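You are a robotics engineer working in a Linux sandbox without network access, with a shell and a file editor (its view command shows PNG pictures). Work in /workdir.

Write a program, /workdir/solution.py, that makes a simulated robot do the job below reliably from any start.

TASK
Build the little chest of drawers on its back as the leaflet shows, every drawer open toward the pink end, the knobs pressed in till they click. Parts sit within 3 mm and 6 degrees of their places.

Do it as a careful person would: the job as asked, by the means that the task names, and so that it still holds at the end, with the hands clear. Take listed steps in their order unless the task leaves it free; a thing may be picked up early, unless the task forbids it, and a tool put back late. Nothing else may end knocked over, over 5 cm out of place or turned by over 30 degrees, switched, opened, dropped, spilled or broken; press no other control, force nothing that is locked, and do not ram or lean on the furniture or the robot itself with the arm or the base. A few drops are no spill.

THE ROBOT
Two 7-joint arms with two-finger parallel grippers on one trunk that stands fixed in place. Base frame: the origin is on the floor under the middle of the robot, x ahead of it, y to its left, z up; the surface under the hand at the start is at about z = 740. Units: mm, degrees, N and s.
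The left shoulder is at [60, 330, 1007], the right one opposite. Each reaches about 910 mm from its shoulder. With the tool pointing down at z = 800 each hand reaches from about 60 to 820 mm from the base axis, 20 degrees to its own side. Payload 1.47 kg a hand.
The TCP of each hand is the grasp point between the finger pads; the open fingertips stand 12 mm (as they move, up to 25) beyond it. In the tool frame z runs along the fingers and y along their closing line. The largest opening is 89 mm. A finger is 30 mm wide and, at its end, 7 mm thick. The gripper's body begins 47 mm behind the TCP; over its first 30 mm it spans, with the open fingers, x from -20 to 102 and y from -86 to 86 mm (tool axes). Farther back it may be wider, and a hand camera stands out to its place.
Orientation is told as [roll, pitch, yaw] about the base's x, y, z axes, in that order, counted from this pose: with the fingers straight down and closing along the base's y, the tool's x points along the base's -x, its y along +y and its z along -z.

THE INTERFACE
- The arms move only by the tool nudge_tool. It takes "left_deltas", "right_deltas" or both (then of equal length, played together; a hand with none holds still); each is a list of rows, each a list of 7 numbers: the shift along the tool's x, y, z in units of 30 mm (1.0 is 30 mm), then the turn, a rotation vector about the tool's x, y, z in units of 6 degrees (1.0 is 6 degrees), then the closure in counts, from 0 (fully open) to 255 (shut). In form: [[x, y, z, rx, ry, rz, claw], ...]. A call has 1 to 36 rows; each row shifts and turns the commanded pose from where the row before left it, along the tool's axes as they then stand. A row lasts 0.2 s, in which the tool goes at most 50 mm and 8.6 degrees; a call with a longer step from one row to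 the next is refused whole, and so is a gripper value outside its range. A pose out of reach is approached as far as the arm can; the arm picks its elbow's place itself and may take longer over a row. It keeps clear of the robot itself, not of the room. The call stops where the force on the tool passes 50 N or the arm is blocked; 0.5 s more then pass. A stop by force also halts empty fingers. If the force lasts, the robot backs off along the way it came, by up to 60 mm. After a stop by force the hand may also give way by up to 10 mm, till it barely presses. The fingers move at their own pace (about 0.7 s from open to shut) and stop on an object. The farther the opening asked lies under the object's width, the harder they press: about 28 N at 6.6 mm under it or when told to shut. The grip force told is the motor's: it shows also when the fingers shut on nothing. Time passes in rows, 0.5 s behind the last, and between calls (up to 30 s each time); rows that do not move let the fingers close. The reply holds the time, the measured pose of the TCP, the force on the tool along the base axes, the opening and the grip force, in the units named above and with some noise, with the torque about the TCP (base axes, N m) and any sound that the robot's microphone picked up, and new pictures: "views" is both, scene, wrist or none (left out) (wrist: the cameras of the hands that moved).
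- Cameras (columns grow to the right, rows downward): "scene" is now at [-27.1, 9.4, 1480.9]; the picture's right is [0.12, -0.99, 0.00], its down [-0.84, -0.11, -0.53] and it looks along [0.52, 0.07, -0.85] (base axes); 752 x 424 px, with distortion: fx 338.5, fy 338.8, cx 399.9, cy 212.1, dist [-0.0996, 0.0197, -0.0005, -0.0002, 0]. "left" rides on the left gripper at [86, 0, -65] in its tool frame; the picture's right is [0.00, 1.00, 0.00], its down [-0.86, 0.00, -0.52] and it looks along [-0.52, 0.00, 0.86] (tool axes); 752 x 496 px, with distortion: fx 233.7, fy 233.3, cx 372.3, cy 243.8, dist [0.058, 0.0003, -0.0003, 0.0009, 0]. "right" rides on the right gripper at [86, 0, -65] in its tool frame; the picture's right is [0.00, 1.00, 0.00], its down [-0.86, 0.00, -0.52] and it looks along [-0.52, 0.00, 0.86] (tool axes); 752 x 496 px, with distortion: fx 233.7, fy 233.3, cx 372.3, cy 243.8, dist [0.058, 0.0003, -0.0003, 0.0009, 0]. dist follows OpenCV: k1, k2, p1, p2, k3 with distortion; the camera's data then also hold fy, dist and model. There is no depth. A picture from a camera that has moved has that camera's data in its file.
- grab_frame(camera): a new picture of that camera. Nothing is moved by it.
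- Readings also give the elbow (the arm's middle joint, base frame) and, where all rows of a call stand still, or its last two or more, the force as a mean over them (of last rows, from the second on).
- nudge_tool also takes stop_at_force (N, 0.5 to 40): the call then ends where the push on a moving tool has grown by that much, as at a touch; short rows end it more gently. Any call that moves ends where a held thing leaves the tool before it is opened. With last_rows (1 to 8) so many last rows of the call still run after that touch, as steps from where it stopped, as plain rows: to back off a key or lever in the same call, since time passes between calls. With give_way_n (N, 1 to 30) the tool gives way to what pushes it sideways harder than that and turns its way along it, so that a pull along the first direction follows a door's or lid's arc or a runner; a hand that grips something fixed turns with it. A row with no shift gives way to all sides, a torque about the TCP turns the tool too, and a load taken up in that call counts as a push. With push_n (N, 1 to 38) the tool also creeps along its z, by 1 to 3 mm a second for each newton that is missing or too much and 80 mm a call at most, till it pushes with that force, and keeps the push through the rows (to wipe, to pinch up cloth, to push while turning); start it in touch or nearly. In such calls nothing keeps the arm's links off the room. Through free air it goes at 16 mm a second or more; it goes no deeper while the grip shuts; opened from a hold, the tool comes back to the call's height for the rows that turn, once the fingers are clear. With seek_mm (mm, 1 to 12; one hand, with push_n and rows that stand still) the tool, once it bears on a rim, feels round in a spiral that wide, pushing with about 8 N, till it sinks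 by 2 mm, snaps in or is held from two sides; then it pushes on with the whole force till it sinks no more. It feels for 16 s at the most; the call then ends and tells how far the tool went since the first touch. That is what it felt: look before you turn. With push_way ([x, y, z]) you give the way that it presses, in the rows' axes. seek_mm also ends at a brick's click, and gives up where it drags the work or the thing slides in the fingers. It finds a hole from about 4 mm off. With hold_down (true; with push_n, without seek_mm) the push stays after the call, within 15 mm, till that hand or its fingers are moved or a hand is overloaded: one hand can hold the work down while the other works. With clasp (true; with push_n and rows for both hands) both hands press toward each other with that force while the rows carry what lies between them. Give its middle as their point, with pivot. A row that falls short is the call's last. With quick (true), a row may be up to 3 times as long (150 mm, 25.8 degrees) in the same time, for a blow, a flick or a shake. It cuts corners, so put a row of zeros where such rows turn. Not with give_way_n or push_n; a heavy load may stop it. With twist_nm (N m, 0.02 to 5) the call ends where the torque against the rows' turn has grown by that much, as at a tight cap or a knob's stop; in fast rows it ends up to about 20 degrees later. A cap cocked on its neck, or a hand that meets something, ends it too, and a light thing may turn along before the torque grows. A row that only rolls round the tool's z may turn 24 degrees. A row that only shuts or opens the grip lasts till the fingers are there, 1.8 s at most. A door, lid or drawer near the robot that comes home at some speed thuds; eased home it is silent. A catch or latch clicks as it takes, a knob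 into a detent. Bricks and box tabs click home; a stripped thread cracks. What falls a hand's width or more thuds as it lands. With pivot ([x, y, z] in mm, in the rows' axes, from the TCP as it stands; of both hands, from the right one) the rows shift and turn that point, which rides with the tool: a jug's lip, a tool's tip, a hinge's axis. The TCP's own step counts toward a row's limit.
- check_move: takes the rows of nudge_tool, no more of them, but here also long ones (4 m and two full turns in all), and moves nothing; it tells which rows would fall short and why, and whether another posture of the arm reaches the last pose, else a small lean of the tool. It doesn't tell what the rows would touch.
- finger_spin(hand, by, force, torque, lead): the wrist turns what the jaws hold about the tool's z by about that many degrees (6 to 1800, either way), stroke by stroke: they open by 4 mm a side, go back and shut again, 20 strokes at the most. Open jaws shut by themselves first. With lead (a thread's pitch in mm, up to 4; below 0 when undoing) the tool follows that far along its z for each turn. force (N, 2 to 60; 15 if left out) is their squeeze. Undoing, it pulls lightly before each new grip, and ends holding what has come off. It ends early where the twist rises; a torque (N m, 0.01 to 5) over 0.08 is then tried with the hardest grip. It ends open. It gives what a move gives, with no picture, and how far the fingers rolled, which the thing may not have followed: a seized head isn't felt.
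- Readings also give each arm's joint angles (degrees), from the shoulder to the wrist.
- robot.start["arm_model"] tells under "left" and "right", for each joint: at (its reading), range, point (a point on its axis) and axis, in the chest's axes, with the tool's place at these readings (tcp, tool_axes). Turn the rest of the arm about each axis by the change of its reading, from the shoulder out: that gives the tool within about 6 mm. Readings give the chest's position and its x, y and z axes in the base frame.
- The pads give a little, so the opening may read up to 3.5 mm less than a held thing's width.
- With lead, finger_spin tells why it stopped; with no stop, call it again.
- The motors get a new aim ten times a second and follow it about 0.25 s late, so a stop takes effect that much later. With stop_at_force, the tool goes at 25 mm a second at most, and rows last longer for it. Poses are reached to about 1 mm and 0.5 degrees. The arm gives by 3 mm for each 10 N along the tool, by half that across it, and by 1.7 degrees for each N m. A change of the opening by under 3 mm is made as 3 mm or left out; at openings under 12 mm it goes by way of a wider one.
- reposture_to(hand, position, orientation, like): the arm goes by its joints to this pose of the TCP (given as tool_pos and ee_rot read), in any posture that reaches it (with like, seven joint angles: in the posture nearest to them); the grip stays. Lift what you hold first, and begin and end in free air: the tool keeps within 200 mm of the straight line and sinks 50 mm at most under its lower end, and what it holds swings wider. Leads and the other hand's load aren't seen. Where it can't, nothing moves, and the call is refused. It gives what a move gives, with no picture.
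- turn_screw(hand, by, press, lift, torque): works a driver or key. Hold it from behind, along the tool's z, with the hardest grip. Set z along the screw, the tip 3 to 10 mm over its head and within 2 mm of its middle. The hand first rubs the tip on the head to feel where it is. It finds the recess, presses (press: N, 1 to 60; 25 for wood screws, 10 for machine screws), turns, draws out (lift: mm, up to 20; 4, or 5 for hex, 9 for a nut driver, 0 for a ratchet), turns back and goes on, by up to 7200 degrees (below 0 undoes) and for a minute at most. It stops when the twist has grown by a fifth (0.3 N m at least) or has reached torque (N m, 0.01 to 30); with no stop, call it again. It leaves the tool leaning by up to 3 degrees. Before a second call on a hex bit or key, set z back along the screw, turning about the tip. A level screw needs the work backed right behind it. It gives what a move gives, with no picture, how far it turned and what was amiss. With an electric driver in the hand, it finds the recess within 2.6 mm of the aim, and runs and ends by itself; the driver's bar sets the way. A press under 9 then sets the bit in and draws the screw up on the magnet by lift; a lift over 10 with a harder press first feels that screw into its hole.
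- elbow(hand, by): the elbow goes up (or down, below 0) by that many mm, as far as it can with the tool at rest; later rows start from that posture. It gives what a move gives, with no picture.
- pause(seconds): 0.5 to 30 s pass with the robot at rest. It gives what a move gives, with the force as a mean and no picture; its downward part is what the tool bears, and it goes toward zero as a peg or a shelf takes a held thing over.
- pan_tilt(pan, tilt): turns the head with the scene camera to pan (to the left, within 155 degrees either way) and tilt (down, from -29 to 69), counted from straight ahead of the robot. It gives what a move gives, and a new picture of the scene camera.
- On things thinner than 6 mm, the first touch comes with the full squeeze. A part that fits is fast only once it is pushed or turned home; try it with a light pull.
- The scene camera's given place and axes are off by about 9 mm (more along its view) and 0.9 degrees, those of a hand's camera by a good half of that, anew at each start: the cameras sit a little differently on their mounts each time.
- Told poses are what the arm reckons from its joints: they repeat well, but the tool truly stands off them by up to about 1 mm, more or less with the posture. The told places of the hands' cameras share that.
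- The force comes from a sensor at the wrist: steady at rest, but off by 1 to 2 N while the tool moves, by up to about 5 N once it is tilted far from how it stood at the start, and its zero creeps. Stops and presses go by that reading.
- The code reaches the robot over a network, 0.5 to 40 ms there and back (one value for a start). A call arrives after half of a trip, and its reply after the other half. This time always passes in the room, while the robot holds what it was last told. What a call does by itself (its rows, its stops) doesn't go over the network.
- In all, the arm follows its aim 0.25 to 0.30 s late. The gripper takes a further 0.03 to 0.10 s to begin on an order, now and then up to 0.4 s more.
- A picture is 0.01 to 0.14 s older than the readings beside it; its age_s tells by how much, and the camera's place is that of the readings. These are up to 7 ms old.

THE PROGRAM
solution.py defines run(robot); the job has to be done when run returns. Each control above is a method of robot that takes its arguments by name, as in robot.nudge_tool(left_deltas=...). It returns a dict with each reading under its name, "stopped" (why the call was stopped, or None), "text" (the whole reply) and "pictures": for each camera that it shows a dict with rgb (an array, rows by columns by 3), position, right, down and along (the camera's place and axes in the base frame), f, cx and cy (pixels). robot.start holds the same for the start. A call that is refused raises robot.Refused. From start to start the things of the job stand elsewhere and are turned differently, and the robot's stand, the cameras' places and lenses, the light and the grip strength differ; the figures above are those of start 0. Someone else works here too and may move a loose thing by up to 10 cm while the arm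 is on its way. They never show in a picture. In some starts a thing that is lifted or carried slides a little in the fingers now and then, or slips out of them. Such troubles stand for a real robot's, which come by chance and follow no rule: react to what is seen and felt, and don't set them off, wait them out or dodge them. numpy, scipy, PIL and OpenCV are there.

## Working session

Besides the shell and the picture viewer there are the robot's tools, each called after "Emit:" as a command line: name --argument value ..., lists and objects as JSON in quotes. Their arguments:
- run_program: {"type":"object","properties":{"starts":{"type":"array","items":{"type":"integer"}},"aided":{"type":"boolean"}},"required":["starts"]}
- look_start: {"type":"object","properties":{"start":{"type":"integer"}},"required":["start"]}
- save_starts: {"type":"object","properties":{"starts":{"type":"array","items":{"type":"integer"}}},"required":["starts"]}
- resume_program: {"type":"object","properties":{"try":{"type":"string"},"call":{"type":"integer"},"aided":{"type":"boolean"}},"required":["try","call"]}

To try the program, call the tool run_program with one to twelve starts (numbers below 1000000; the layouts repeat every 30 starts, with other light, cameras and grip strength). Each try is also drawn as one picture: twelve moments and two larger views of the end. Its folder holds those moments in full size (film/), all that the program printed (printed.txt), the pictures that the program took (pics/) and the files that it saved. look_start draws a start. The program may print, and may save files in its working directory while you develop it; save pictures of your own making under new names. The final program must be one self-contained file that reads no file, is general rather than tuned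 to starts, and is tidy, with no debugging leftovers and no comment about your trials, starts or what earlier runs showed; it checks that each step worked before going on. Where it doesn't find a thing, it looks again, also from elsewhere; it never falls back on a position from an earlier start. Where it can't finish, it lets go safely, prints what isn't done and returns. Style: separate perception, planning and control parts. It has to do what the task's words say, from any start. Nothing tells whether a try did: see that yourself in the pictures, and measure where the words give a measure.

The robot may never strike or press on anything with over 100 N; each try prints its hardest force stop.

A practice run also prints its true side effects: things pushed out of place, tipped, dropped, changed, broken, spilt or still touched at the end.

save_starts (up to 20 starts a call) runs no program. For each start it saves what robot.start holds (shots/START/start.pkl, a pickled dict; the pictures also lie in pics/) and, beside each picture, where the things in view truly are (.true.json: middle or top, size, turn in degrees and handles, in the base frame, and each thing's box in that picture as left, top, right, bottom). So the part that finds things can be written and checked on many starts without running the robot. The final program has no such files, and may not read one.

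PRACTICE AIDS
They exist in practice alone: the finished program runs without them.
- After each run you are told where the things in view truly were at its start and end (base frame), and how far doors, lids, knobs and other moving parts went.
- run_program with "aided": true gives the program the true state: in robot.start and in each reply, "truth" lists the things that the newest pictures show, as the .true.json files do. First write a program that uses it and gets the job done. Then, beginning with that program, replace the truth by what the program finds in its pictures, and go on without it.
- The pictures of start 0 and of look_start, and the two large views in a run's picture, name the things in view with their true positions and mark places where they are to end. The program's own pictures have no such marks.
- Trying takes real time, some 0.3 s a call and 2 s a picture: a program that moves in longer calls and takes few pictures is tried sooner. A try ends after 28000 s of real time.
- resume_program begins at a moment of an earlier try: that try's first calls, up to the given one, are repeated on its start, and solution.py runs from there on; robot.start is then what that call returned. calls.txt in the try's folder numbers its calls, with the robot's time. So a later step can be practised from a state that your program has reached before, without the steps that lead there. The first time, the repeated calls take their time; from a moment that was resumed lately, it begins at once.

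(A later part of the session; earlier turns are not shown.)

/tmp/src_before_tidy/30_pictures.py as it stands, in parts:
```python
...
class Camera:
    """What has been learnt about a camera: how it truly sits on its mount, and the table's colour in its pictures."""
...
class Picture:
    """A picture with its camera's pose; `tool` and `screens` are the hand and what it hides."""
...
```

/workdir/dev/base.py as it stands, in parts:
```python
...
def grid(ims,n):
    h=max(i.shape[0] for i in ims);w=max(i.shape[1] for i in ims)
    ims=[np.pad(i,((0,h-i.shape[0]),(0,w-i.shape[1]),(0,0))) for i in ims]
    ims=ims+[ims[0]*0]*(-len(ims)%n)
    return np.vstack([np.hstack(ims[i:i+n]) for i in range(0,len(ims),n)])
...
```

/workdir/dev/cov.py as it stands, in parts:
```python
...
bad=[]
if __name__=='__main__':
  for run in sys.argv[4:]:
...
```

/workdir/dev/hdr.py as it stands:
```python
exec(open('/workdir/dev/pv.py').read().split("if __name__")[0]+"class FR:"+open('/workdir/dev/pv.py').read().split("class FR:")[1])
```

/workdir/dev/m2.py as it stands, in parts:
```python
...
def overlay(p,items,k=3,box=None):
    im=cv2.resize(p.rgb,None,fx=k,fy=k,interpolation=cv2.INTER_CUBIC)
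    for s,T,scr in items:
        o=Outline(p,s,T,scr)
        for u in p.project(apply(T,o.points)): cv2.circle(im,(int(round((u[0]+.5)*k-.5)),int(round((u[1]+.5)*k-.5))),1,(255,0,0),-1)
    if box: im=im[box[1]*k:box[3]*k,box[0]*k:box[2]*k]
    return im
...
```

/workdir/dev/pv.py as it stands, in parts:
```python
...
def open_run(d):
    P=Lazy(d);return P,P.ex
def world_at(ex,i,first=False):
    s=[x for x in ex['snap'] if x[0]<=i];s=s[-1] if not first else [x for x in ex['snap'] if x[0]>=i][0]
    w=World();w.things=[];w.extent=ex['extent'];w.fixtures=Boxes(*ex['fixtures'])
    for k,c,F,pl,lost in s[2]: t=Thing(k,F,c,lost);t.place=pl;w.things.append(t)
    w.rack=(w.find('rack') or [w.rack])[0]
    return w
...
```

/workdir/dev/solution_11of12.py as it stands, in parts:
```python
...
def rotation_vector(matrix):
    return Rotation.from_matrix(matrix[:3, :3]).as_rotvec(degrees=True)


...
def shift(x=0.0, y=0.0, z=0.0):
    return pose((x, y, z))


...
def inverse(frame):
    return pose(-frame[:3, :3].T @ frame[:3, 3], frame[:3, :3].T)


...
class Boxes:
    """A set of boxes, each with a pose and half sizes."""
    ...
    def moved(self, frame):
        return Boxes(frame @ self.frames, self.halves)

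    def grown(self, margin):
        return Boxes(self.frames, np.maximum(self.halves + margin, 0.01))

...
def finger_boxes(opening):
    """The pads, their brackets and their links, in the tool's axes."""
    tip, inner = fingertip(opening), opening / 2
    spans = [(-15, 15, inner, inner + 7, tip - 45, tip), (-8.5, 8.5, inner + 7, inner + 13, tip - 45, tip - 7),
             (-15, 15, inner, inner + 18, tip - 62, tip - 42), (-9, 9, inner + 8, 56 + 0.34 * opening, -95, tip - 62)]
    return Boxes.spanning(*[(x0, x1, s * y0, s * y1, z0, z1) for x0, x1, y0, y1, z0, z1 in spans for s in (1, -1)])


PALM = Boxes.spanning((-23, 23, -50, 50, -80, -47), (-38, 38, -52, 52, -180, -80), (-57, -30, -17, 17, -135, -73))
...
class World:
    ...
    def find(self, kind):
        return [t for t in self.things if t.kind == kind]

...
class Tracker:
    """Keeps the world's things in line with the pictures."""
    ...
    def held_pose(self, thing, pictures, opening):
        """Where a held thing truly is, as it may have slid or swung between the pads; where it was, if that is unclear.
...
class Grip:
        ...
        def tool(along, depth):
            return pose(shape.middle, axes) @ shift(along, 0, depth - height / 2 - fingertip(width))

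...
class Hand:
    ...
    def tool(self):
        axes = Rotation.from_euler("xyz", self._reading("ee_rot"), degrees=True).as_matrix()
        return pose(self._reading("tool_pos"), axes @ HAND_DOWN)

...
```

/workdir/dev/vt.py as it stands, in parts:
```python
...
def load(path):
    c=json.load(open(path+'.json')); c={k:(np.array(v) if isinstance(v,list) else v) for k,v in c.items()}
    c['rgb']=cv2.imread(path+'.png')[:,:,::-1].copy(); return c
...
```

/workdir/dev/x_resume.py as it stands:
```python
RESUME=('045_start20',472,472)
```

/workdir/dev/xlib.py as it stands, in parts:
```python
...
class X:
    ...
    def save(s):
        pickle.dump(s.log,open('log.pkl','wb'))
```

```bash
cd /workdir && cat dev/mk.sh build.sh; ls dev; cat dev/x_log.py | head -120; cat dev/lg.sh
```

```text
#!/bin/bash
# dev build; mk.sh [run key] builds for resuming there and prints the call to resume at
cd /workdir
if [ -n "$1" ]; then
c=$(python3 -c "
import pickle
t=pickle.load(open('runs/$1/state.pkl','rb'))['states'][$2]['readings']['time_s']
print(min((abs(float(l.split()[1])-t),int(l.split()[0])) for l in open('runs/$1/calls.txt') if l.split()[0].isdigit())[1])")
echo "RESUME=('$1',$2,$c)" > dev/x_resume.py; echo call $c; ./build.sh dev/x_resume.py dev/x_common.py dev/x_log.py "${@:3}"; else ./build.sh dev/x_common.py dev/x_log.py "${@:3}"; fi
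#!/bin/bash
# usage: build.sh [extra dev files appended]
cd /workdir && cat src/*.py "$@" > solution.py && python3 -c "import ast;ast.parse(open('solution.py').read())" && wc -l solution.py
a1.py
a2.py
a3.py
base.py
brittle.py
c1.py
cov.py
divstat.py
edit.py
ends.py
final_candidate_1.py
g1.py
hdr.py
hops.sh
k15.py
k16.py
last_dev_solution.py
lg.sh
m1.py
m2.py
m3.py
m4.py
m5.py
mk.sh
p1.py
p2.py
p3.py
p4.py
p5.py
p6.py
p7.py
p8.py
pv.py
raw.py
solution_11of12.py
solution_12of12.py
sum.sh
sv.py
t1.py
t2.py
t3.py
t4.py
t5.py
t6.py
tmp_t1.py
vt.py
x1.py
x2.py
x_common.py
x_log.py
x_nohead.py
x_resume.py
x_survey_only.py
xe.py
xi.py
xkin.py
xlib.py
xs.py

import time as _time, traceback as _tb
_out=open('dev.txt','w');_state={'rig':None,'n':0,'truth':None,'job':None};SNAP=[]
def note(*a):
    r=_state['rig'];_out.write('%4d %4.0fs cpu%4.0f p%-3d '%(_state['n'],r.readings['time_s'] if r else 0,_time.process_time(),len(LOG)-1)+' '.join(str(x) for x in a)+'\n');_out.flush()
def vec(F): return np.r_[F[:3,3],rotation_vector(F)]
def short(s): return None if not s else s[:75]
_call=Rig.call
def call(self,control,**k):
    _state['rig']=self;_state['n']+=1
    try: r=_call(self,control,**k)
    except Failed as e: _state['n']-=1;note('REFUSED',str(e)[25:90],k.get('hand') and self.readings[k['hand']+'_joint angles'],np.round(k.get('like',0)),np.round(k.get('position',0)),np.round(k.get('orientation',0)));raise
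    t=r.get('truth')
    if t: _state['truth']=t['things'] if isinstance(t,dict) else t
    h=re.findall(r"^heard: (.*)",r.get('text',''),re.M)
    if h: note('HEARD',h)
    h=re.findall(r'^(.*(?:leant|struck|rammed|touched|bump).*)$',r.get('text',''),re.M)
    if h: note('LEANT',h)
    if r.get('stopped') and 'as much as was asked' not in r['stopped']: note('STOP',control,r['stopped'][:160])
    return r
Rig.call=call
def terr(thing,F=None):
    F=thing.pose if F is None else F
    try: c=[t for t in truth_things(_state['truth'] or []) if t.kind==thing.kind and t.colour==thing.colour]
    except Exception: return ''
    if not c: return ''
    m=apply(F,thing.shape.middle);t=min(c,key=lambda t:np.linalg.norm(t.middle-m))
    return 'terr %s %.1f'%(m-t.middle,wrap(yaw_of(F)-yaw_of(t.pose),360 if thing.kind=='drawer' else 180) if thing.kind!='knob' else gap(F,t.pose)[1])
def wrapm(cls,name,fmt,before=None):
    f=getattr(cls,name)
    def g(self,*a,**k):
        b=before(self,*a,**k) if before else None
        r=f(self,*a,**k)
        s=fmt(self,r,b,*a,**k)
        if s: note(s)
        return r
    setattr(cls,name,g)
def snap(tag):
    j=_state['job'];SNAP.append((len(LOG)-1,tag,[(t.kind,t.colour,t.pose.copy(),t.place,t.lost) for t in j.world.things]))
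_fit0=Tracker._fit
def _fit1(self,*a,**k):
    r=_fit0(self,*a,**k);_state['merit']=r[1];return r
Tracker._fit=_fit1
wrapm(Tracker,'follow',lambda s,r,b,t,p:(snap('follow'),f'follow {t} {r} m{_state["merit"]:.2f} d{gap(b,t.pose)[0]:.1f}/{gap(b,t.pose)[1]:.1f} {terr(t)} {_state.pop("uneven","")}')[1],lambda s,t,p:t.pose.copy())
wrapm(Tracker,'seek',lambda s,r,b,t,*a:(snap('seek'),f'seek {t} {r} {t.middle} up{t.pose[2,:3]} {terr(t)}')[1])
wrapm(Tracker,'held_pose',lambda s,r,b,t,p,o:(snap('held'),f'held{len(p)} {t} d{vec(shift(z=-15)@inverse(p[0].tool)@r@inverse(b)@p[0].tool@shift(z=15))} {terr(t,r)}')[1],lambda s,t,p,o:t.pose.copy())
wrapm(Tracker,'height_over_seat',lambda s,r,b,t,p:f'height {t} {r}')
def _pl(s,r,b,t,*a):
    if r is None: return 'PLAN none' if t else None
    G=GRIPS[r.thing.kind]
    return f'PLAN {r.action} {r.thing} {r.thing.middle} {r.hand.side} g{G.index(r.grip) if r.grip in G else "-"} c{r.cost:.1f} '+(f'place {r.place[:2,3]} {yaw_of(r.place):.0f}' if r.place is not None else f'spot {r.spot[:3,3]}')+(f' HANDOVER g{G.index(r.second)}' if r.second else '')
wrapm(MovePlanner,'next_move',_pl);wrapm(MovePlanner,'onward',_pl)
_ff=Tracker._fit_freely
def _ff1(self,*a):
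    r=_ff(self,*a);_state.setdefault('free',[]).append(round(float(r[1]),2));return r
Tracker._fit_freely=_ff1
wrapm(Tracker,'seek_anyhow',lambda s,r,b,t,p,n,re:(snap('anyhow'),f'anyhow {t} {r} {t.middle} up{t.pose[2,:3]} {terr(t)} P{[x.index for x in p]} near{n.round()} {_state.pop("free",0)}')[1])
_fu=face_unevenness
def face_unevenness(p,F,side,sc):
    r=_fu(p,F,side,sc)
    if r is not None: _state.setdefault('uneven',set()).add(round(r,3))
    return r
def _mv(s,r,b,*t,**k):
    if 'stop_at_force' in k: return f'  guard {k["stop_at_force"]} {"stop" if r else "free"} err{err(s,t[-1])} F{s.force}'
wrapm(Hand,'move',_mv)
wrapm(Hand,'press',lambda s,r,b,f,**k:f'  press {f} {k} d{s.tool[:3,3]-b} F{s.force}',lambda s,*a,**k:s.tool[:3,3])
wrapm(Hand,'set_opening',lambda s,r,b,o:f'  shut {s.opening} g{s._reading("finger_force")}' if o<b-3 and (o==0 or s._reading('finger_force')>3) else None,lambda s,o:s.opening)
wrapm(Scout,'travel',lambda s,r,b,h,t,*a,**k:f'  at {h.side} {t[:3,3].round()} q{h.joints.round()}' if a else None)
_cal=calibrate_on_holes
def calibrate_on_holes(p,d):
    r=_cal(p,d);note('calibrated',r,[vec(c.correction) for c in dict.fromkeys(x.camera for x in p)]);return r
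_F=Failed.__init__
def _Fi(self,m):
    _F(self,m)
    if 'was refused' not in m: note('FAILED',m[:200]);snap('failed')
Failed.__init__=_Fi
_J=Job.__init__
def _Ji(self,robot): _J(self,robot);_state['job']=self
Job.__init__=_Ji
STATES={}
def cams_of(j): return dict(scene=j.rig.head,left=j.rig.hands[0].camera,right=j.rig.hands[1].camera)
def save_state(j):
    w=j.world;m=j.scout.motion
    STATES[_state['n']]=dict(things=[(t.kind,t.colour,t.pose.copy(),t.place,t.lost) for t in w.things],cams={k:(c.correction,c.table_colour) for k,c in cams_of(j).items()},
        hands=[(h.aim,h.claw,m.parking[h]) for h in j.rig.hands],nviews=len(CL)-1,readings={k:v for k,v in j.rig.readings.items() if k not in('pictures','truth')})
CL=[]
wrapm(Clutter,'add',lambda s,r,b,*a:CL.append((np.packbits(s.bare>0.6),s.seen.copy())))
def plain_views(j): return CL
_st=Job._step
def _step(self,*a,**k):
    if all(h.load is None for h in self.rig.hands): save_state(self);note('STATE',_state['n'])
    try: return _st(self,*a,**k)
    except (ArithmeticError,ValueError,cv2.error): note('Error',_tb.format_exc());raise
Job._step=_step
if 'RESUME' in globals():
    _S=pickle.load(open(f'/workdir/runs/{RESUME[0]}/state.pkl','rb'));_R=_S['states'][RESUME[1]];_state['n']=RESUME[2]
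    _Ri=Rig.__init__
    def _Ri2(self,robot):
        class W:
            start=_R['readings'];Refused=robot.Refused
            def __getattr__(s,k): return getattr(robot,k)
        _Ri(self,W());_state['rig']=self
    Rig.__init__=_Ri2
    def _restore(self):
        j=_state['job'];w=j.world;cams=cams_of(j)
        for t,(k,c,F,pl,lost) in zip(w.things,_R['things']): t.pose,t.place,t.lost=F,pl,lost
        if not any(x[0]=='rack' for x in _R['things']):
            D=[F for k,c,F,pl,lost in _S['states'][min(_S['states'])]['things'] if k in DIVIDERS];w.rack.pose=flat_pose(*np.mean(D,0)[:2,3],TABLE,yaw_of(D[0]));w.rack.lost=False
        w.extent=_S['extent'];w.fixtures=Boxes(*_S['fixtures'])
        for h,(aim,claw,park) in zip(j.rig.hands,_R['hands']): h.aim,h.claw=aim,claw;self.motion.parking[h]=park
        for k,c in cams.items(): c.correction,c.table_colour=_R['cams'][k]
        c=w.clutter=Clutter([],w);b,c.seen=_S['views'][_R['nviews']];c.bare[:]=np.unpackbits(b)[:c.bare.size].reshape(c.bare.shape)
        w.clutter.add([],w)
    Scout.survey=_restore
_stage0=Job._stage
def _stage1(self,kind):
    if 'RESUME' in globals() and not self.world.loose(kind) and not _state.get('began'): return True
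    _state['began']=True
    return _stage0(self,kind) and kind!=globals().get('STOP_AFTER')
Job._stage=_stage1
#!/bin/bash
# lg.sh run [from call] [to call] [all]: the log without the routine lines
pat="follow|seek |STATE|calibrated|free err|  at |height "; [ -n "$4" ] && pat="STATE|calibrated|free err|follow (pink|teal|white|long|cross)|height (pink|teal|white|long|cross|sleeve)"
awk -v a=${2:-0} -v b=${3:-99999} '$1>=a && $1<=b' /workdir/runs/$1/dev.txt | grep -vE "$pat" | sed -E 's/ +[0-9]+s cpu +[0-9]+ / /; s/ P\[.*//; s/ +/ /g; s/\[ /[/g; s/ \]/]/g' | head -${N:-70} | cut -c1-150
```

```bash
cd /workdir && echo "STOP_AFTER='sleeve'" > dev/x_stop.py && ./build.sh dev/x_common.py dev/x_log.py dev/x_stop.py
```

```text
3121 solution.py
```

Emit:
run_program --starts '[164]' --aided true

```text
start 164: the program ran to its end; ended at 125 s after 65 calls; force stops 0; side effects: none; picture: runs/061_start164/film.png
truly, at the start (base frame, mm): gold chest back middle [597.0, 136.0, 748.0], turned 9.0 degrees; blue chest sleeve middle [462.0, 345.0, 770.0], turned -165.0 degrees; two-slot divider middle [639.0, 300.0, 776.0], turned -90.0 degrees; one-slot divider middle [676.0, 300.0, 776.0], turned -90.0 degrees; one-slot divider middle [712.0, 300.0, 776.0], turned -90.0 degrees; pink little drawer middle [427.0, 64.0, 770.0], turned -166.0 degrees; pink little drawer middle [627.0, -15.0, 770.0], turned -109.0 degrees; white little drawer middle [445.0, -23.0, 770.0], turned 25.0 degrees; white little drawer middle [491.0, -123.0, 770.0], turned -62.0 degrees; teal little drawer middle [501.0, -218.0, 770.0], turned 46.0 degrees; teal little drawer middle [588.0, -162.0, 770.0], turned 12.0 degrees; drawer knob middle [633.0, -83.0, 747.0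], turned 54.0 degrees; drawer knob middle [565.0, -107.0, 747.0], turned -97.0 degrees; drawer knob middle [790.0, -150.0, 747.0], turned -174.0 degrees; drawer knob middle [530.0, 13.0, 747.0], turned 58.0 degrees; drawer knob middle [835.0, -211.0, 747.0], turned -178.0 degrees
truly, at the end (base frame, mm): gold chest back middle [597.0, 135.0, 748.0], turned 9.0 degrees; blue chest sleeve middle [596.0, 135.0, 773.0], turned -170.0 degrees; two-slot divider middle [639.0, 300.0, 776.0], turned -90.0 degrees; one-slot divider middle [676.0, 300.0, 776.0], turned -90.0 degrees; one-slot divider middle [712.0, 300.0, 776.0], turned -90.0 degrees; pink little drawer middle [427.0, 64.0, 770.0], turned -166.0 degrees; pink little drawer middle [627.0, -15.0, 770.0], turned -109.0 degrees; white little drawer middle [445.0, -23.0, 770.0], turned 25.0 degrees; white little drawer middle [491.0, -123.0, 770.0], turned -62.0 degrees; teal little drawer middle [501.0, -218.0, 770.0], turned 46.0 degrees; teal little drawer middle [588.0, -162.0, 770.0], turned 12.0 degrees; drawer knob middle [633.0, -83.0, 747.0], turned 54.0 degrees; drawer knob middle [565.0, -107.0, 747.0], turned -97.0 degrees; drawer knob middle [790.0, -150.0, 747.0], turned -174.0 degrees; drawer knob middle [530.0, 13.0, 747.0], turned 58.0 degrees; drawer knob middle [835.0, -211.0, 747.0], turned -178.0 degrees
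Not built in: pink drawer, pink drawer, teal drawer, teal drawer, white drawer, white drawer, long divider, cross divider, cross divider, knob, knob, knob, knob, knob, knob.
```

```bash
cd /workdir && ./build.sh && N=60 dev/lg.sh 061_start164 30 200 all; grep calibrated runs/061_start164/dev.txt | cut -c1-220; ls runs/061_start164/pics | grep png | tr '\n' ' '; cat > /tmp/pp.py <<'EOF'
import json,glob,numpy as np
for i in (47,49,60,63,67,72,77,82,87,91,96,101,106,115):
    j=json.load(open(f'/workdir/runs/060_start164/pics/{i:03d}_left.json'));print(i,j['position'],j['right'],j['along'])
print()
for f in sorted(glob.glob('/workdir/runs/061_start164/pics/0[4-9]*_left.json')):
    j=json.load(open(f));print(f[-13:-10],j['position'],j['right'],j['along'])
EOF
python3 /tmp/pp.py
```

```text
2950 solution.py
 31 p14 follow back True m0.94 d5.4/0.4 terr [-0.92 -0.87 -0.01] 0.4 
 31 p14 follow sleeve True m0.73 d10.5/0.3 terr [-1.45 -1.04 0.] 0.3 
 31 p14 seek white drawer True [445.27 -23.82 770.] up[0. 0. 1.] terr [0.27 -0.82 0.] 0.5
 31 p14 seek white drawer True [491.42 -122.95 770.] up[0. 0. 1.] terr [0.42 0.05 0.] 0.0
 31 p14 follow strip True m0.85 d4.5/0.1 {0.163, 0.03, 0.025}
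 31 p14 seek knob True [789.9 -149.56 747.] up[1. 0. 0.] terr [-0.1 0.44 0.] 0.0
 31 p14 seek knob True [529.86 13.22 747.] up[1. 0. 0.] terr [-0.14 0.22 0.] 0.0
 31 p14 seek knob True [633.44 -82.86 747.] up[1. 0. 0.] terr [0.44 0.14 0.] 2.0
 31 p14 seek knob True [739.82 286.46 747.] up[1. 0. 0.] terr [-0.18 0.46 0.] 3.0
 31 p14 seek knob True [565.26 -106.62 747.] up[1. 0. 0.] terr [0.26 0.38 0.] 1.0
 31 p14 seek knob True [834.82 -210.1 747.] up[1. 0. 0.] terr [44.82 -60.1 0.] 4.0
 31 p14 PLAN build in sleeve [460.55 343.96 770.] left g12 c0.1 place [0. 0.] 0
 35 p14 at left [478. 281. 860.] q[-1. -0. 8. 136. 0. 44. 22.]
 37 p15 follow sleeve True m0.82 d1.1/0.1 terr [-0.44 -0.66 -0.] 0.2 
 39 p16 follow sleeve True m0.77 d0.3/0.1 terr [-0.54 -0.37 -0.01] 0.3 
 42 p16 shut 4.8 g23.4
 47 p16 at left [607. 70. 856.] q[25. 32. 1. 91. -0. 57. 35.]
 48 p17 held1 sleeve d[0.25 0.14 -0.11 -0.34 -0.18 -0.11] terr [-0.57 0.03 -0.4] -0.2
 48 p17 follow back True m0.95 d0.8/0.1 terr [-0.13 -0.94 -0.01] 0.5 
 50 p18 held1 sleeve d[0.01 -0.08 0.04 -0.14 0.19 -0.03] terr [0.18 0.24 -0.33] 0.3
 50 p18 follow back True m0.94 d0.4/0.1 terr [-0.32 -0.56 -0.01] 0.5 
 58 p19 follow sleeve True m0.76 d0.7/0.3 terr [0.11 0.06 -0.01] -0.2 
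 64 p21 follow sleeve True m0.88 d0.2/0.1 terr [0.34 0.09 -0.02] -0.3 
 65 p21 END 506 MB ['pink drawer', 'pink drawer', 'teal drawer', 'teal drawer', 'white drawer', 'white drawer', 'long divider', 'cross divider', 'cros
  31   51s cpu   8 p14  calibrated 31 [array([ 1.26, -5.02, -6.39, -0.14,  0.2 ,  0.26]), array([ 0.38,  0.91,  7.93,  0.  , -0.16,  0.34]), array([-0.3 ,  3.73, -7.29, -0.02,  0.16, -0.75])]
  31   51s cpu  13 p14  calibrated 49 [array([ 1.04, -5.07, -6.31, -0.16,  0.24,  0.28]), array([ 0.19,  1.03,  7.98,  0.03, -0.13,  0.34]), array([-0.04,  3.78, -7.52, -0.02,  0.15, -0.78])]
000_left.png 000_right.png 000_scene.png 005_scene.png 007_left.png 010_left.png 014_left.png 016_left.png 019_left.png 025_right.png 027_right.png 030_right.png 034_right.png 037_right.png 039_right.png 047_left.png 049_left.png 060_left.png 063_left.png 072_left.png 076_left.png 080_left.png 47 [561.4, 303.0, 924.0] [0.2604, -0.9655, 0.0035] [-0.5014, -0.1383, -0.8541]
49 [561.2, 303.7, 896.4] [0.2604, -0.9655, 0.0037] [-0.5017, -0.1386, -0.8539]
60 [691.9, 84.8, 921.3] [0.1621, -0.9867, 0.0006] [-0.509, -0.0841, -0.8567]
63 [693.7, 81.2, 899.9] [0.1611, -0.9869, 0.0094] [-0.5063, -0.0909, -0.8575]
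67 [695.0, 81.1, 897.4] [0.1639, -0.9864, -0.0155] [-0.5626, -0.0805, -0.8228]
72 [694.1, 86.9, 913.5] [0.1752, -0.9844, -0.0176] [-0.5469, -0.0825, -0.8331]
77 [693.3, 92.1, 913.4] [0.1752, -0.9844, -0.0179] [-0.5468, -0.0822, -0.8332]
82 [696.7, 84.6, 912.6] [0.1671, -0.9858, -0.0163] [-0.5542, -0.0802, -0.8285]
87 [696.4, 86.9, 912.1] [0.1817, -0.9832, -0.019] [-0.5593, -0.0873, -0.8243]
91 [697.4, 91.9, 911.9] [0.178, -0.9839, -0.0184] [-0.5566, -0.0853, -0.8264]
96 [698.6, 87.1, 911.9] [0.178, -0.9839, -0.0183] [-0.5564, -0.0852, -0.8265]
101 [699.7, 88.3, 911.2] [0.1691, -0.9853, -0.0261] [-0.5647, -0.0751, -0.8218]
106 [700.4, 99.9, 910.5] [0.1888, -0.9818, -0.0229] [-0.5666, -0.0899, -0.8191]
115 [699.9, 87.4, 963.7] [0.181, -0.9832, -0.0221] [-0.5697, -0.0865, -0.8172]

047 [560.1, 303.1, 924.6] [0.2658, -0.964, 0.0038] [-0.4986, -0.1409, -0.8553]
049 [560.9, 303.3, 896.7] [0.2658, -0.964, 0.004] [-0.4984, -0.1409, -0.8555]
060 [691.3, 84.8, 920.9] [0.168, -0.9858, 0.002] [-0.5107, -0.0888, -0.8552]
063 [692.6, 83.5, 886.6] [0.1592, -0.9873, -0.0051] [-0.5127, -0.0783, -0.855]
072 [692.0, 84.4, 935.7] [0.1671, -0.9859, -0.0043] [-0.5117, -0.083, -0.8551]
076 [642.1, 214.4, 973.6] [0.8665, -0.4991, 0.0022] [-0.2558, -0.4476, -0.8569]
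080 [580.3, 44.8, 973.7] [-0.9853, 0.1706, -0.0015] [0.0896, 0.51, -0.8554]
```

```bash
cd /workdir && cat > /tmp/r164.py <<'EOF'
exec(open('/workdir/dev/hdr.py').read())
P,ex=open_run('runs/061_start164');w=world_at(ex,17);tr=Tracker(w);ref=P[17]
MOUNT=inverse(ref.tool)@ref.told
D='runs/060_start164/pics/'
st=list(pickle.load(open('runs/061_start164/state.pkl','rb'))['states'].values())[0]['cams']
cams={}
for k in st: cams[k]=Camera();cams[k].correction,cams[k].table_colour=st[k]
def pic(i,opening=4.8):
    f=glob.glob(D+f'{i:03d}_*.png')[0][:-4];name=f.split('_')[-1]
    p=Picture(vt.load(f),cams[name]);p.tool=p.told@inverse(MOUNT)
    p.screens=(finger_boxes(opening)+PALM).grown(1.0).moved(p.tool);p.i=i;return p
sl=w.find('sleeve')[0];bk=w.find('back')[0];grip=inverse(ref.tool)@sl.pose
def vec(F): return np.r_[F[:3,3],rotation_vector(F)]
def rel(p,F): return vec(shift(z=-15)@inverse(p.tool)@F@inverse(grip)@shift(z=15))
_fp=fit_pose
if __name__=='__main__':
    def fit_pose(pp,*a,**k):
        r=_fp(pp,*a,**k);print('    fit',rel(pp[0],r[0]),round(r[1],2));return r
    ims=[]
    for i in (60,63,67,72,87,106):
        p=pic(i);sl.pose=p.tool@grip;print(i)
        F=tr.held_pose(sl,[p],4.8)
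        if i in (60,63,106): ims+=[overlay(p,[(sl.shape,G,Boxes())],2,(10,120,410,390),0.8) for G in (sl.pose,F)]
    vt.save('v/a.png',grid(ims,2))
EOF
python3 /tmp/r164.py; grep -n "^def fit_pose" -A62 src/30_pictures.py | cut -d- -f2-; grep -n "^def search_pose" -A25 src/30_pictures.py | cut -d- -f2-
```

```text
60
    fit [ 1.4   0.47  0.05 -0.16 -0.04 -0.36] 0.24
    fit [ 6.72  0.13 15.29 -0.23  4.73 -0.06] 0.38
63
    fit [ 1.29  0.28  0.03 -0.03 -0.07 -0.2 ] 0.33
    fit [ 4.92  0.13 14.88 -0.34  3.01 -0.03] 0.52
67
    fit [ 1.23  0.38  0.02  0.02 -0.11 -0.22] 0.14
    fit [ 1.59  0.08 14.07 -0.01 -1.58 -0.3 ] 0.28
72
    fit [ 1.72  0.5   0.   -0.17  0.01 -0.42] 0.17
    fit [ 1.42  0.07 15.76 -0.12 -1.19 -0.29] 0.28
87
    fit [ 1.03  0.34 -0.09  0.03  0.1  -0.18] 0.17
    fit [ 1.52  0.17 14.72 -0.01 -0.76 -0.31] 0.28
106
    fit [ 1.86  0.41  0.03 -0.02 -0.06 -0.39] 0.22
    fit [ 1.88  0.32 15.03 -0.14 -0.01 -0.43] 0.29
235:def fit_pose(pictures, shape, frame, pivot, spread, screens=None, prior=None):
    """Refines a pose on the edges, by offsets in the pivot's axes. Gives it with the share of the edges that agree."""
    local = inverse(pivot) @ (frame if prior is None else prior)
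    offset = inverse(pivot) @ frame @ inverse(local)
    values = np.r_[offset[:3, 3], rotation_vector(offset)]
    for reach in (2.5, 1.5, 1.5):
        outlines = [Outline(p, shape, frame, screens).match(frame, reach) for p in pictures]
        if sum(len(o.points) for o in outlines) < 12:
            return frame, 0.0
        weights = np.concatenate([o.weights for o in outlines])

        def errors(v, outlines=outlines):
            return np.concatenate([o.errors(pivot @ twist(v) @ local) for o in outlines])

        values = minimise(errors, weights, spread, values)
        frame = pivot @ twist(values) @ local
    return frame, float(np.mean((np.abs(errors(values)) < 0.8) & (weights > 0.15)))
225:def search_pose(pictures, shape, frame, pivot, ranges, screens=None):
    """The pose with the plainest edges among offsets in the pivot's axes; ranges: {axis: (half span, step)}."""
    outlines = [Outline(p, shape, frame, screens) for p in pictures]
    ticks = [np.arange(-ranges[k][0], ranges[k][0] + 1e-6, ranges[k][1]) if k in ranges else [0.0] for k in range(6)]
    frames = pivot @ twists(np.array(list(itertools.product(*ticks)))) @ inverse(pivot) @ frame
    batches = np.array_split(frames, len(frames) // 500 + 1)
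    merit = sum(np.concatenate([o.strength(b) for b in batches]) for o in outlines if len(o.points))
    return frames[np.argmax(merit)] if np.ndim(merit) else frame


def fit_pose(pictures, shape, frame, pivot, spread, screens=None, prior=None):
    """Refines a pose on the edges, by offsets in the pivot's axes. Gives it with the share of the edges that agree."""
    local = inverse(pivot) @ (frame if prior is None else prior)
    offset = inverse(pivot) @ frame @ inverse(local)
    values = np.r_[offset[:3, 3], rotation_vector(offset)]
    for reach in (2.5, 1.5, 1.5):
        outlines = [Outline(p, shape, frame, screens).match(frame, reach) for p in pictures]
        if sum(len(o.points) for o in outlines) < 12:
            return frame, 0.0
        weights = np.concatenate([o.weights for o in outlines])

        def errors(v, outlines=outlines):
            return np.concatenate([o.errors(pivot @ twist(v) @ local) for o in outlines])

        values = minimise(errors, weights, spread, values)
        frame = pivot @ twist(values) @ local
```

View /workdir/v/a.png

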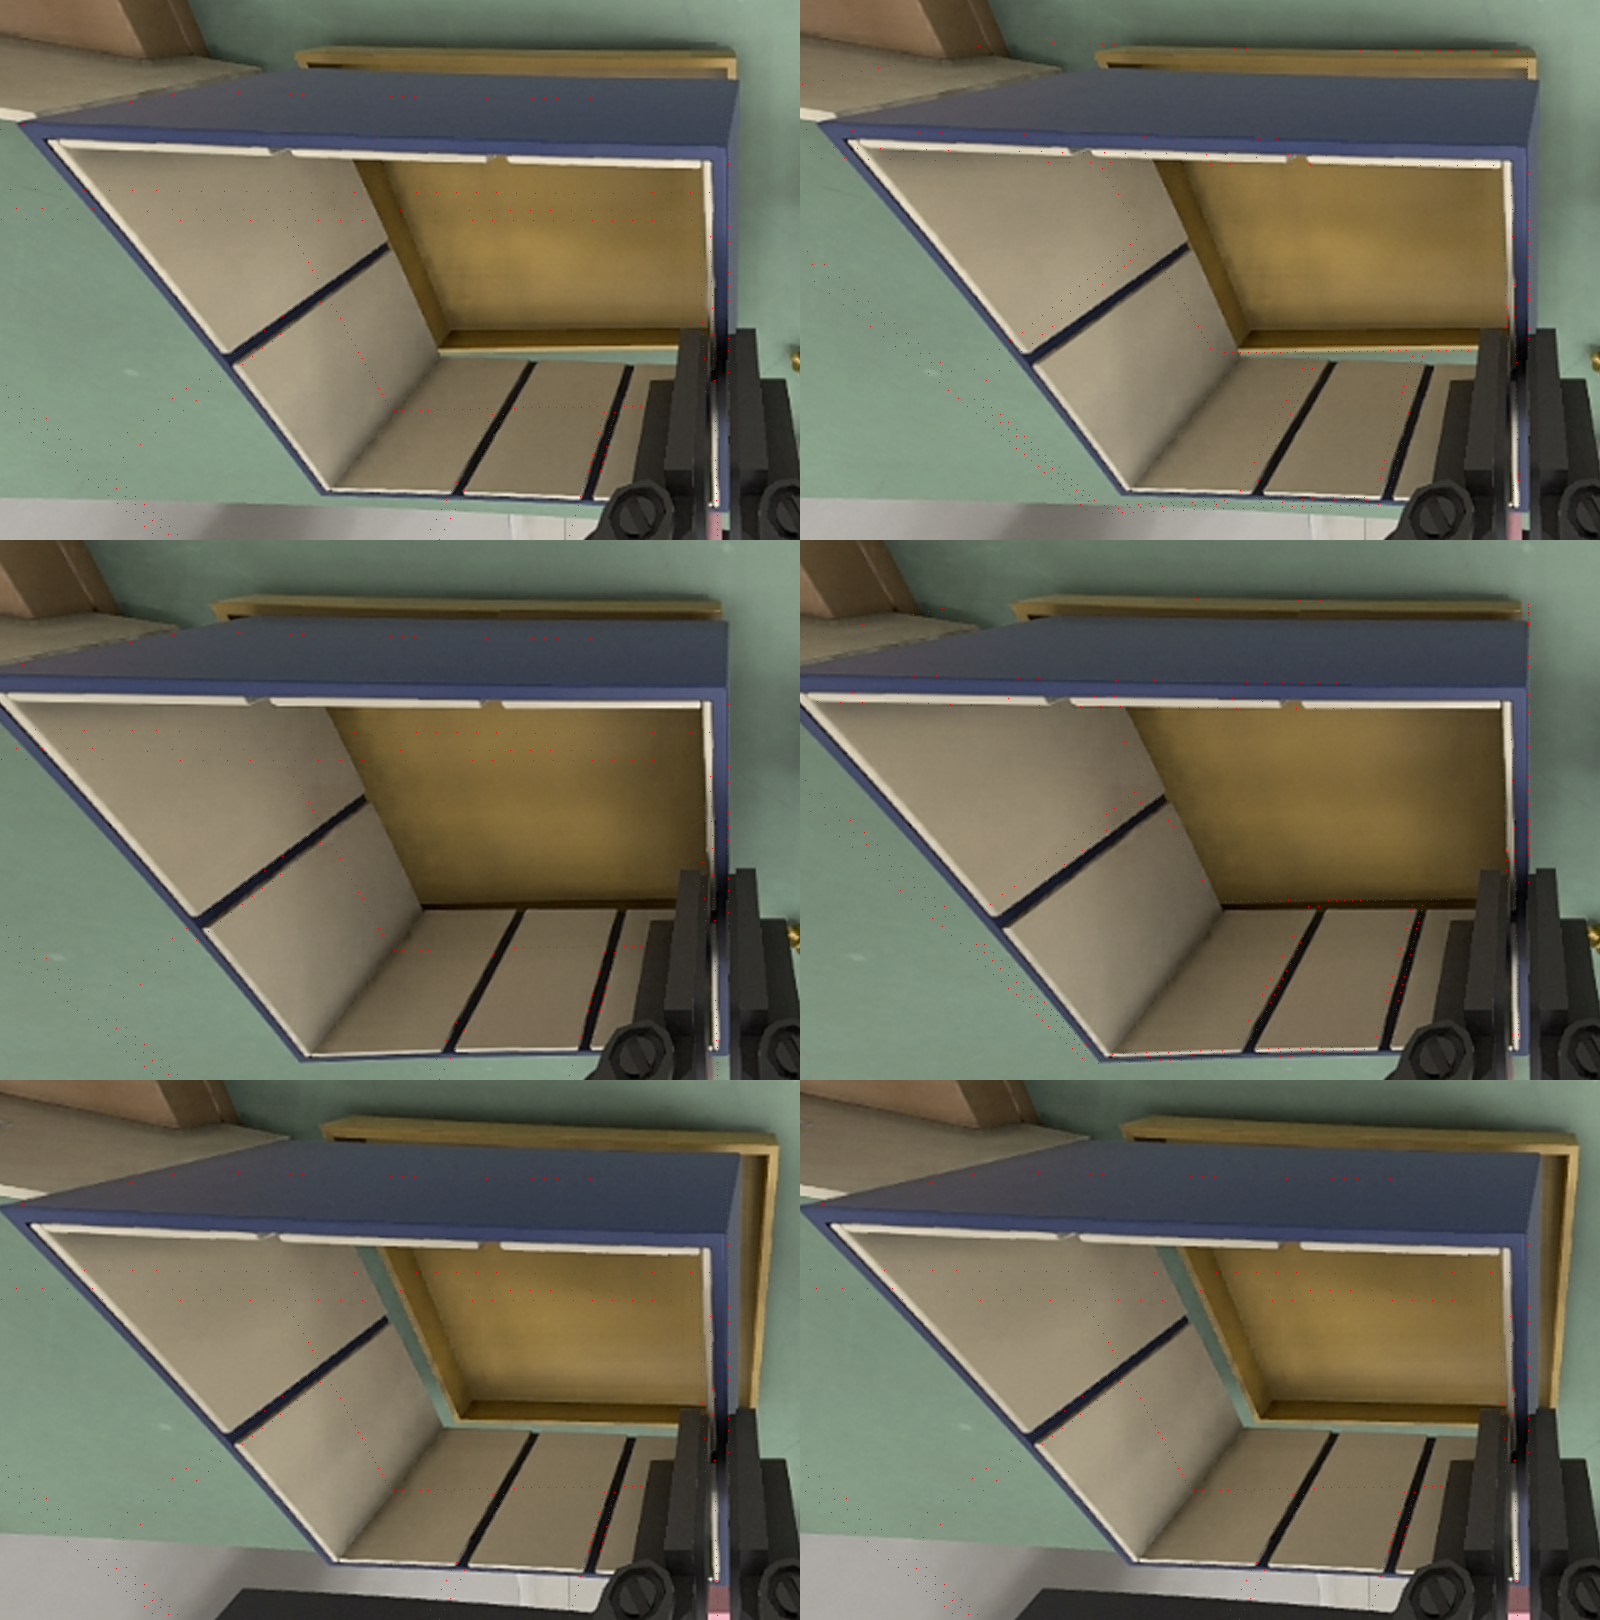

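```bash
cd /workdir && sed -n 1,200p src/60_move_planning.py
```

```text
# ======================================================================================
# Planning: grips, the places in the chest, and which hand takes what where
# ======================================================================================

HOVER = 60.0     # a hand arrives this far before a grip


class Grip:
    """The tool's pose in a part's axes, the width between the pads, and the opening to go in with.

    `short` is how far over its seat the part has to be let go; None if the grip only serves to move it about.
    If it `bears`, the fingertips press on what the part lies on, or they would ride over its thin edges."""

    def __init__(self, tool, width, opening, cost=0.0, short=None, bears=False):
        self.tool, self.width, self.opening = tool, width, opening
        self.cost, self.short, self.bears = cost, short, bears


def pinch(point, yaw, width, depth, lean=0.0):
    """The tool's pose when the fingertips reach that deep past a point."""
    return tool_down(*point, yaw) @ turn(y=lean) @ shift(z=depth - fingertip(width))


def centred(held, meant):
    """A part's pose in the tool's axes once the pads have shut on it: they square it and push it to their middle."""
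    slip = held @ inverse(meant)
    squared = turn(y=rotation_vector(slip)[1]) @ meant
    return shift(*(apply(slip, (0, 0, 15)) - apply(squared @ inverse(meant), (0, 0, 15))) * (1, 0, 1)) @ squared


def actual_grip(hand, meant):
    """The grip with which the hand truly has its load; it only serves to move the part about."""
    return Grip(inverse(hand.grip), meant.width, meant.opening, bears=meant.bears)


def sleeve_grips():
    for quarter, along, yaw in itertools.product((0, 90, 180, 270), (0, -28, 28), (0, 180)):
        point = along, 60.0 if quarter % 180 else 65.6, DEPTH
        yield Grip(turn(z=quarter) @ pinch(point, yaw, 4.9, 24), 4.9, 26, abs(along) / 20, 0)


def divider_grips(places):
    """From above by its faces, at the given places or else near an end."""
    for along, yaw in itertools.product((*places, -39, 39), (0, 180)):
        yield Grip(pinch((along, 0, DEPTH), yaw, 3, 17), 3, 22, 0 if along in places else 0.9, 0)


def drawer_grips():
    """From above by its sides; or by its bottom and the rim of its open side, where the sides are not free."""
    for yaw, aside, opening in itertools.product((90, -90), (0, -9, 9), (70, 62)):
        yield Grip(pinch((0, aside, DEPTH), yaw, 54, 15), 54, opening, abs(aside) / 9 + (70 - opening) / 8, 17)
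    for yaw, aside in itertools.product((0, 180), (-16, 16)):
        yield Grip(pinch((aside, 0, DEPTH), yaw, 38, 15), 38, 48, 5, 17)


def box_grips(shape):
    """Grips from every side across a part's hull: near an end, which leaves the other hand room, or in the middle."""
    for axes in QUARTER_TURNS:
        length, width, height = 2 * np.abs(axes.T) @ shape.half

        def tool(along, depth):
            return pose(shape.middle, axes) @ shift(along, 0, depth - height / 2 - fingertip(width))

        if width < 65:
            for side in (1, -1) if height > 15 else (1, 0, -1):
                yield Grip(tool(side * min(length / 2 - 13, 40), min(15, height + 7)), width, max(width + 12, 22), 1)
            for along in (0, -18, 18, -36, 36) if height < 15 else ():
                yield Grip(tool(along, height), width, width + 6, 3 + (along / 12) ** 2, bears=True)


def low_pinch(rest, yaw, width, point, lean, inset):
    """The tool's pose in a resting part's axes: the pads' corners are just over the table, `inset` past a point."""
    reach = (rest[2, 3] - TABLE - 1 - inset * math.sin(math.radians(abs(lean)))) / math.cos(math.radians(lean))
    corner = shift(np.sign(lean) * (15 - inset), 0, reach - fingertip(width))
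    return pose(axes=rest[:3, :3].T) @ tool_down(*point, 0, yaw) @ turn(y=lean) @ corner


def knob_grips():
    """For a knob that lies with its x axis up, or stands on its head. The first two let a level hand build it in."""
    (lying, _), (standing, _) = RESTS["knob"]
    for opening, cost in ((28, 0), (21, 1.5)):
        yield Grip(low_pinch(lying, 0, 14, (0, 0), -7, 23.5), 14, opening, cost, 0)
    by_the_head = [(0, (0, 0), 14, 22, 1), (30, (0, 0), 15.5, 26, 4), (-30, (0, 0), 15.5, 26, 4)]
    by_both_ends = [(90, (6.5, 0), 22, 30, 3.5), (65, (6.5, 2.8), 23, 31, 6), (115, (6.5, -2.8), 23, 31, 6)]
    for (yaw, point, width, opening, cost), about in itertools.product(by_the_head + by_both_ends, (0, 180)):
        for lean, inset in ((2, 15), (12, 4), (-12, 4), (28, 5), (-26, 5), (42, 4.5)):
            yield Grip(low_pinch(lying, yaw + about, width, point, lean, inset), width, opening, cost + abs(lean) / 20)
    for yaw in range(0, 360, 45):
        yield Grip(low_pinch(standing, yaw, 14, (0, 0), 42, 4.5), 14, 24, 4)
    for yaw, lean in ((0, -8), (180, 8)):
        yield Grip(low_pinch(lying, yaw, 11, (10.5, 0), lean, 4.5), 11, 18, 5)


GRIPS = {"sleeve": list(sleeve_grips()), "long divider": list(divider_grips((0,))),
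         "cross divider": list(divider_grips((-21, 21))), "drawer": list(drawer_grips()), "knob": list(knob_grips())}
FITTING = {kind: [grip for grip in grips if grip.short is not None] for kind, grips in GRIPS.items()}
for _kind in ("sleeve", "drawer", *DIVIDERS):
    GRIPS[_kind] += box_grips(SHAPES[_kind])


@functools.lru_cache(maxsize=None)
def go_together(first, second):
    """Whether one hand can come for a part with the second grip, and the other then leave it from the first."""
    if first.tool[:3, 2] @ second.tool[:3, 2] > 0.5:
        return False
    giver, taker = hand_shape(round(first.opening)), hand_shape(round(second.opening))
    between = [inverse(backed(first.tool, a)) @ backed(second.tool, b) for a, b in ((0, 0), (0, 30), (30, 0))]
    return all(giver.boxes.distance(apply(frame, taker.skin)).min() > 9 for frame in between)


def rests_for_relay(thing):
    """How a part can be left on the table, over its origin. A knob that stands on its head is left to topple."""
    if thing.kind == "knob" and thing.pose[2, 2] < -0.8:
        return [shift(z=TABLE + 12) @ turn(x, y) @ turn(x=180) for x, y in ((65, 0), (-65, 0), (0, 65), (0, -65))]
    return [RESTS[thing.kind][0][0]]


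def as_held(thing, grip):
    """A part's pose about its middle when the hand that has it points straight down."""
    return pose(axes=HAND_DOWN @ grip.tool[:3, :3].T) @ pose(-thing.shape.middle)


def touches(thing):
    """Ways to set the shut fingertips on a part, as grips: on its highest points, or on a face that slopes little."""
    skin, shape, rise = thing.skin, thing.shape, thing.pose[2, :3]
    top = skin[skin[:, 2] > skin[:, 2].max() - 2.5]
    points = [(*top[:, :2].mean(0), top[:, 2].max())]
    if np.abs(rise).max() > 0.9:
        first, second, normal = np.roll(np.diag(shape.half * np.copysign(1, rise)), 2 - np.abs(rise).argmax(), 0)
        points += [apply(thing.pose, shape.middle + normal + aside) + 15 * UP * math.acos(min(np.abs(rise).max(), 1))
                   for aside in (0, first / 2, -first / 2, second / 2, -second / 2)]
    for (rank, point), yaw in itertools.product(enumerate(points), range(0, 360, 45)):
        tool = raised(tool_down(*point, yaw), fingertip(0))
        yield Grip(inverse(thing.pose) @ tool, 0, 0, min(rank, 2) / 2, bears=True)


def pushes(thing, heading):
    """Ways to set the shut fingertips behind a part, as grips, to push it along."""
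    level, way = shift(*thing.middle[:2], thing.skin[:, 2].min() + 7), turn(z=heading)[:2, 0]
    for yaw, (lean, inset) in itertools.product((90, -90, 0, 180), ((2, 15), (20, 5), (20, 1), (-26, 9), (38, 3))):
        for distance in range(11, 100, 3):
            tool = level @ low_pinch(shift(z=TABLE + 6), heading + yaw, 0, -distance * way, lean, inset)
            if hand_shape(0).boxes.moved(tool).distance(thing.skin).min() > (3 if thing.kind == "knob" else 8):
                yield Grip(inverse(thing.pose) @ tool, 0, 0, 1 + 2 * (yaw % 180 == 0) + (15 - inset) / 7)
                break


def ways_to_slide(thing, heading):
    """A knob would only roll under the fingertips, and a flat board is too thin to be pushed."""
    return [*(touches(thing) if thing.kind != "knob" else ()),
            *(pushes(thing, heading) if np.ptp(thing.skin[:, 2]) > 12 else ())]


class Move:
    """What a hand does with a thing and a grip; `action` is one of these:

    "build in" at the `place` of the chest, "set down" at the `spot`, "drag" along the table to the `spot`,
    or "hand over" at the `spot` in the air, where the other hand takes it with the `second` grip."""

    def __init__(self, action, cost, thing, hand, grip, place=None, spot=None, second=None):
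        self.action, self.cost, self.thing, self.hand, self.grip = action, cost, thing, hand, grip
        self.place, self.spot, self.second = place, spot, second
        self.watched = False     # whether the other hand's camera has the part in view


class MovePlanner:
    """Chooses the next move."""

    def __init__(self, world, motion):
        self.world, self.motion = world, motion
        self._stances = {}

    def _stance_cost(self, hand, first, last, opening):
        """The cost of the arm's posture for going from one pose to the other; poses within a few mm share it."""
        key = hand.side, tuple(np.round(np.r_[first[:3], last[:3]] / (0.05, 0.05, 0.05, 5)).ravel())
        if key not in self._stances:
            self._stances[key] = self.motion.stance(hand, [first, last], opening)[1]
        return self._stances[key]

    def _takes(self, thing, frame, grips, hands=None, daring=False, slack=math.inf):
        """The cost of each hand and grip that can take the thing from that pose, or leave it there.

        Grips that cost over `slack` more than the best are left out. The clutter is known only roughly, and errs
        on the large side: if `daring`, the fingers may feel their way into it."""
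        costs = {}
        for grip in sorted(grips, key=lambda grip: grip.cost):
            tool = frame @ grip.tool
            if tool[2, 2] > -0.5 or grip.cost > min(costs.values(), default=math.inf) + slack:
                continue
            tools, cost = [backed(tool, 3.5 * grip.bears), backed(tool, 25)], grip.cost + 6 * thing.missed.count(grip)
            room = self.motion.room_for_hand(tools, grip.opening, [thing])
            if daring and room <= 1:
                cost += 10 - max(room, -20) / 2 + 6 * len(thing.missed)
                room = self.motion.room_for_hand(tools, grip.opening, [thing], clutter=False)
            for hand in (hands or self.motion.hands) if room > 1 else ():
                more = self._stance_cost(hand, backed(tool, HOVER), tool, grip.opening) + (max(7 - room, 0) / 3) ** 2
                if more < math.inf:
                    costs[hand, grip] = cost + more
        return costs
```

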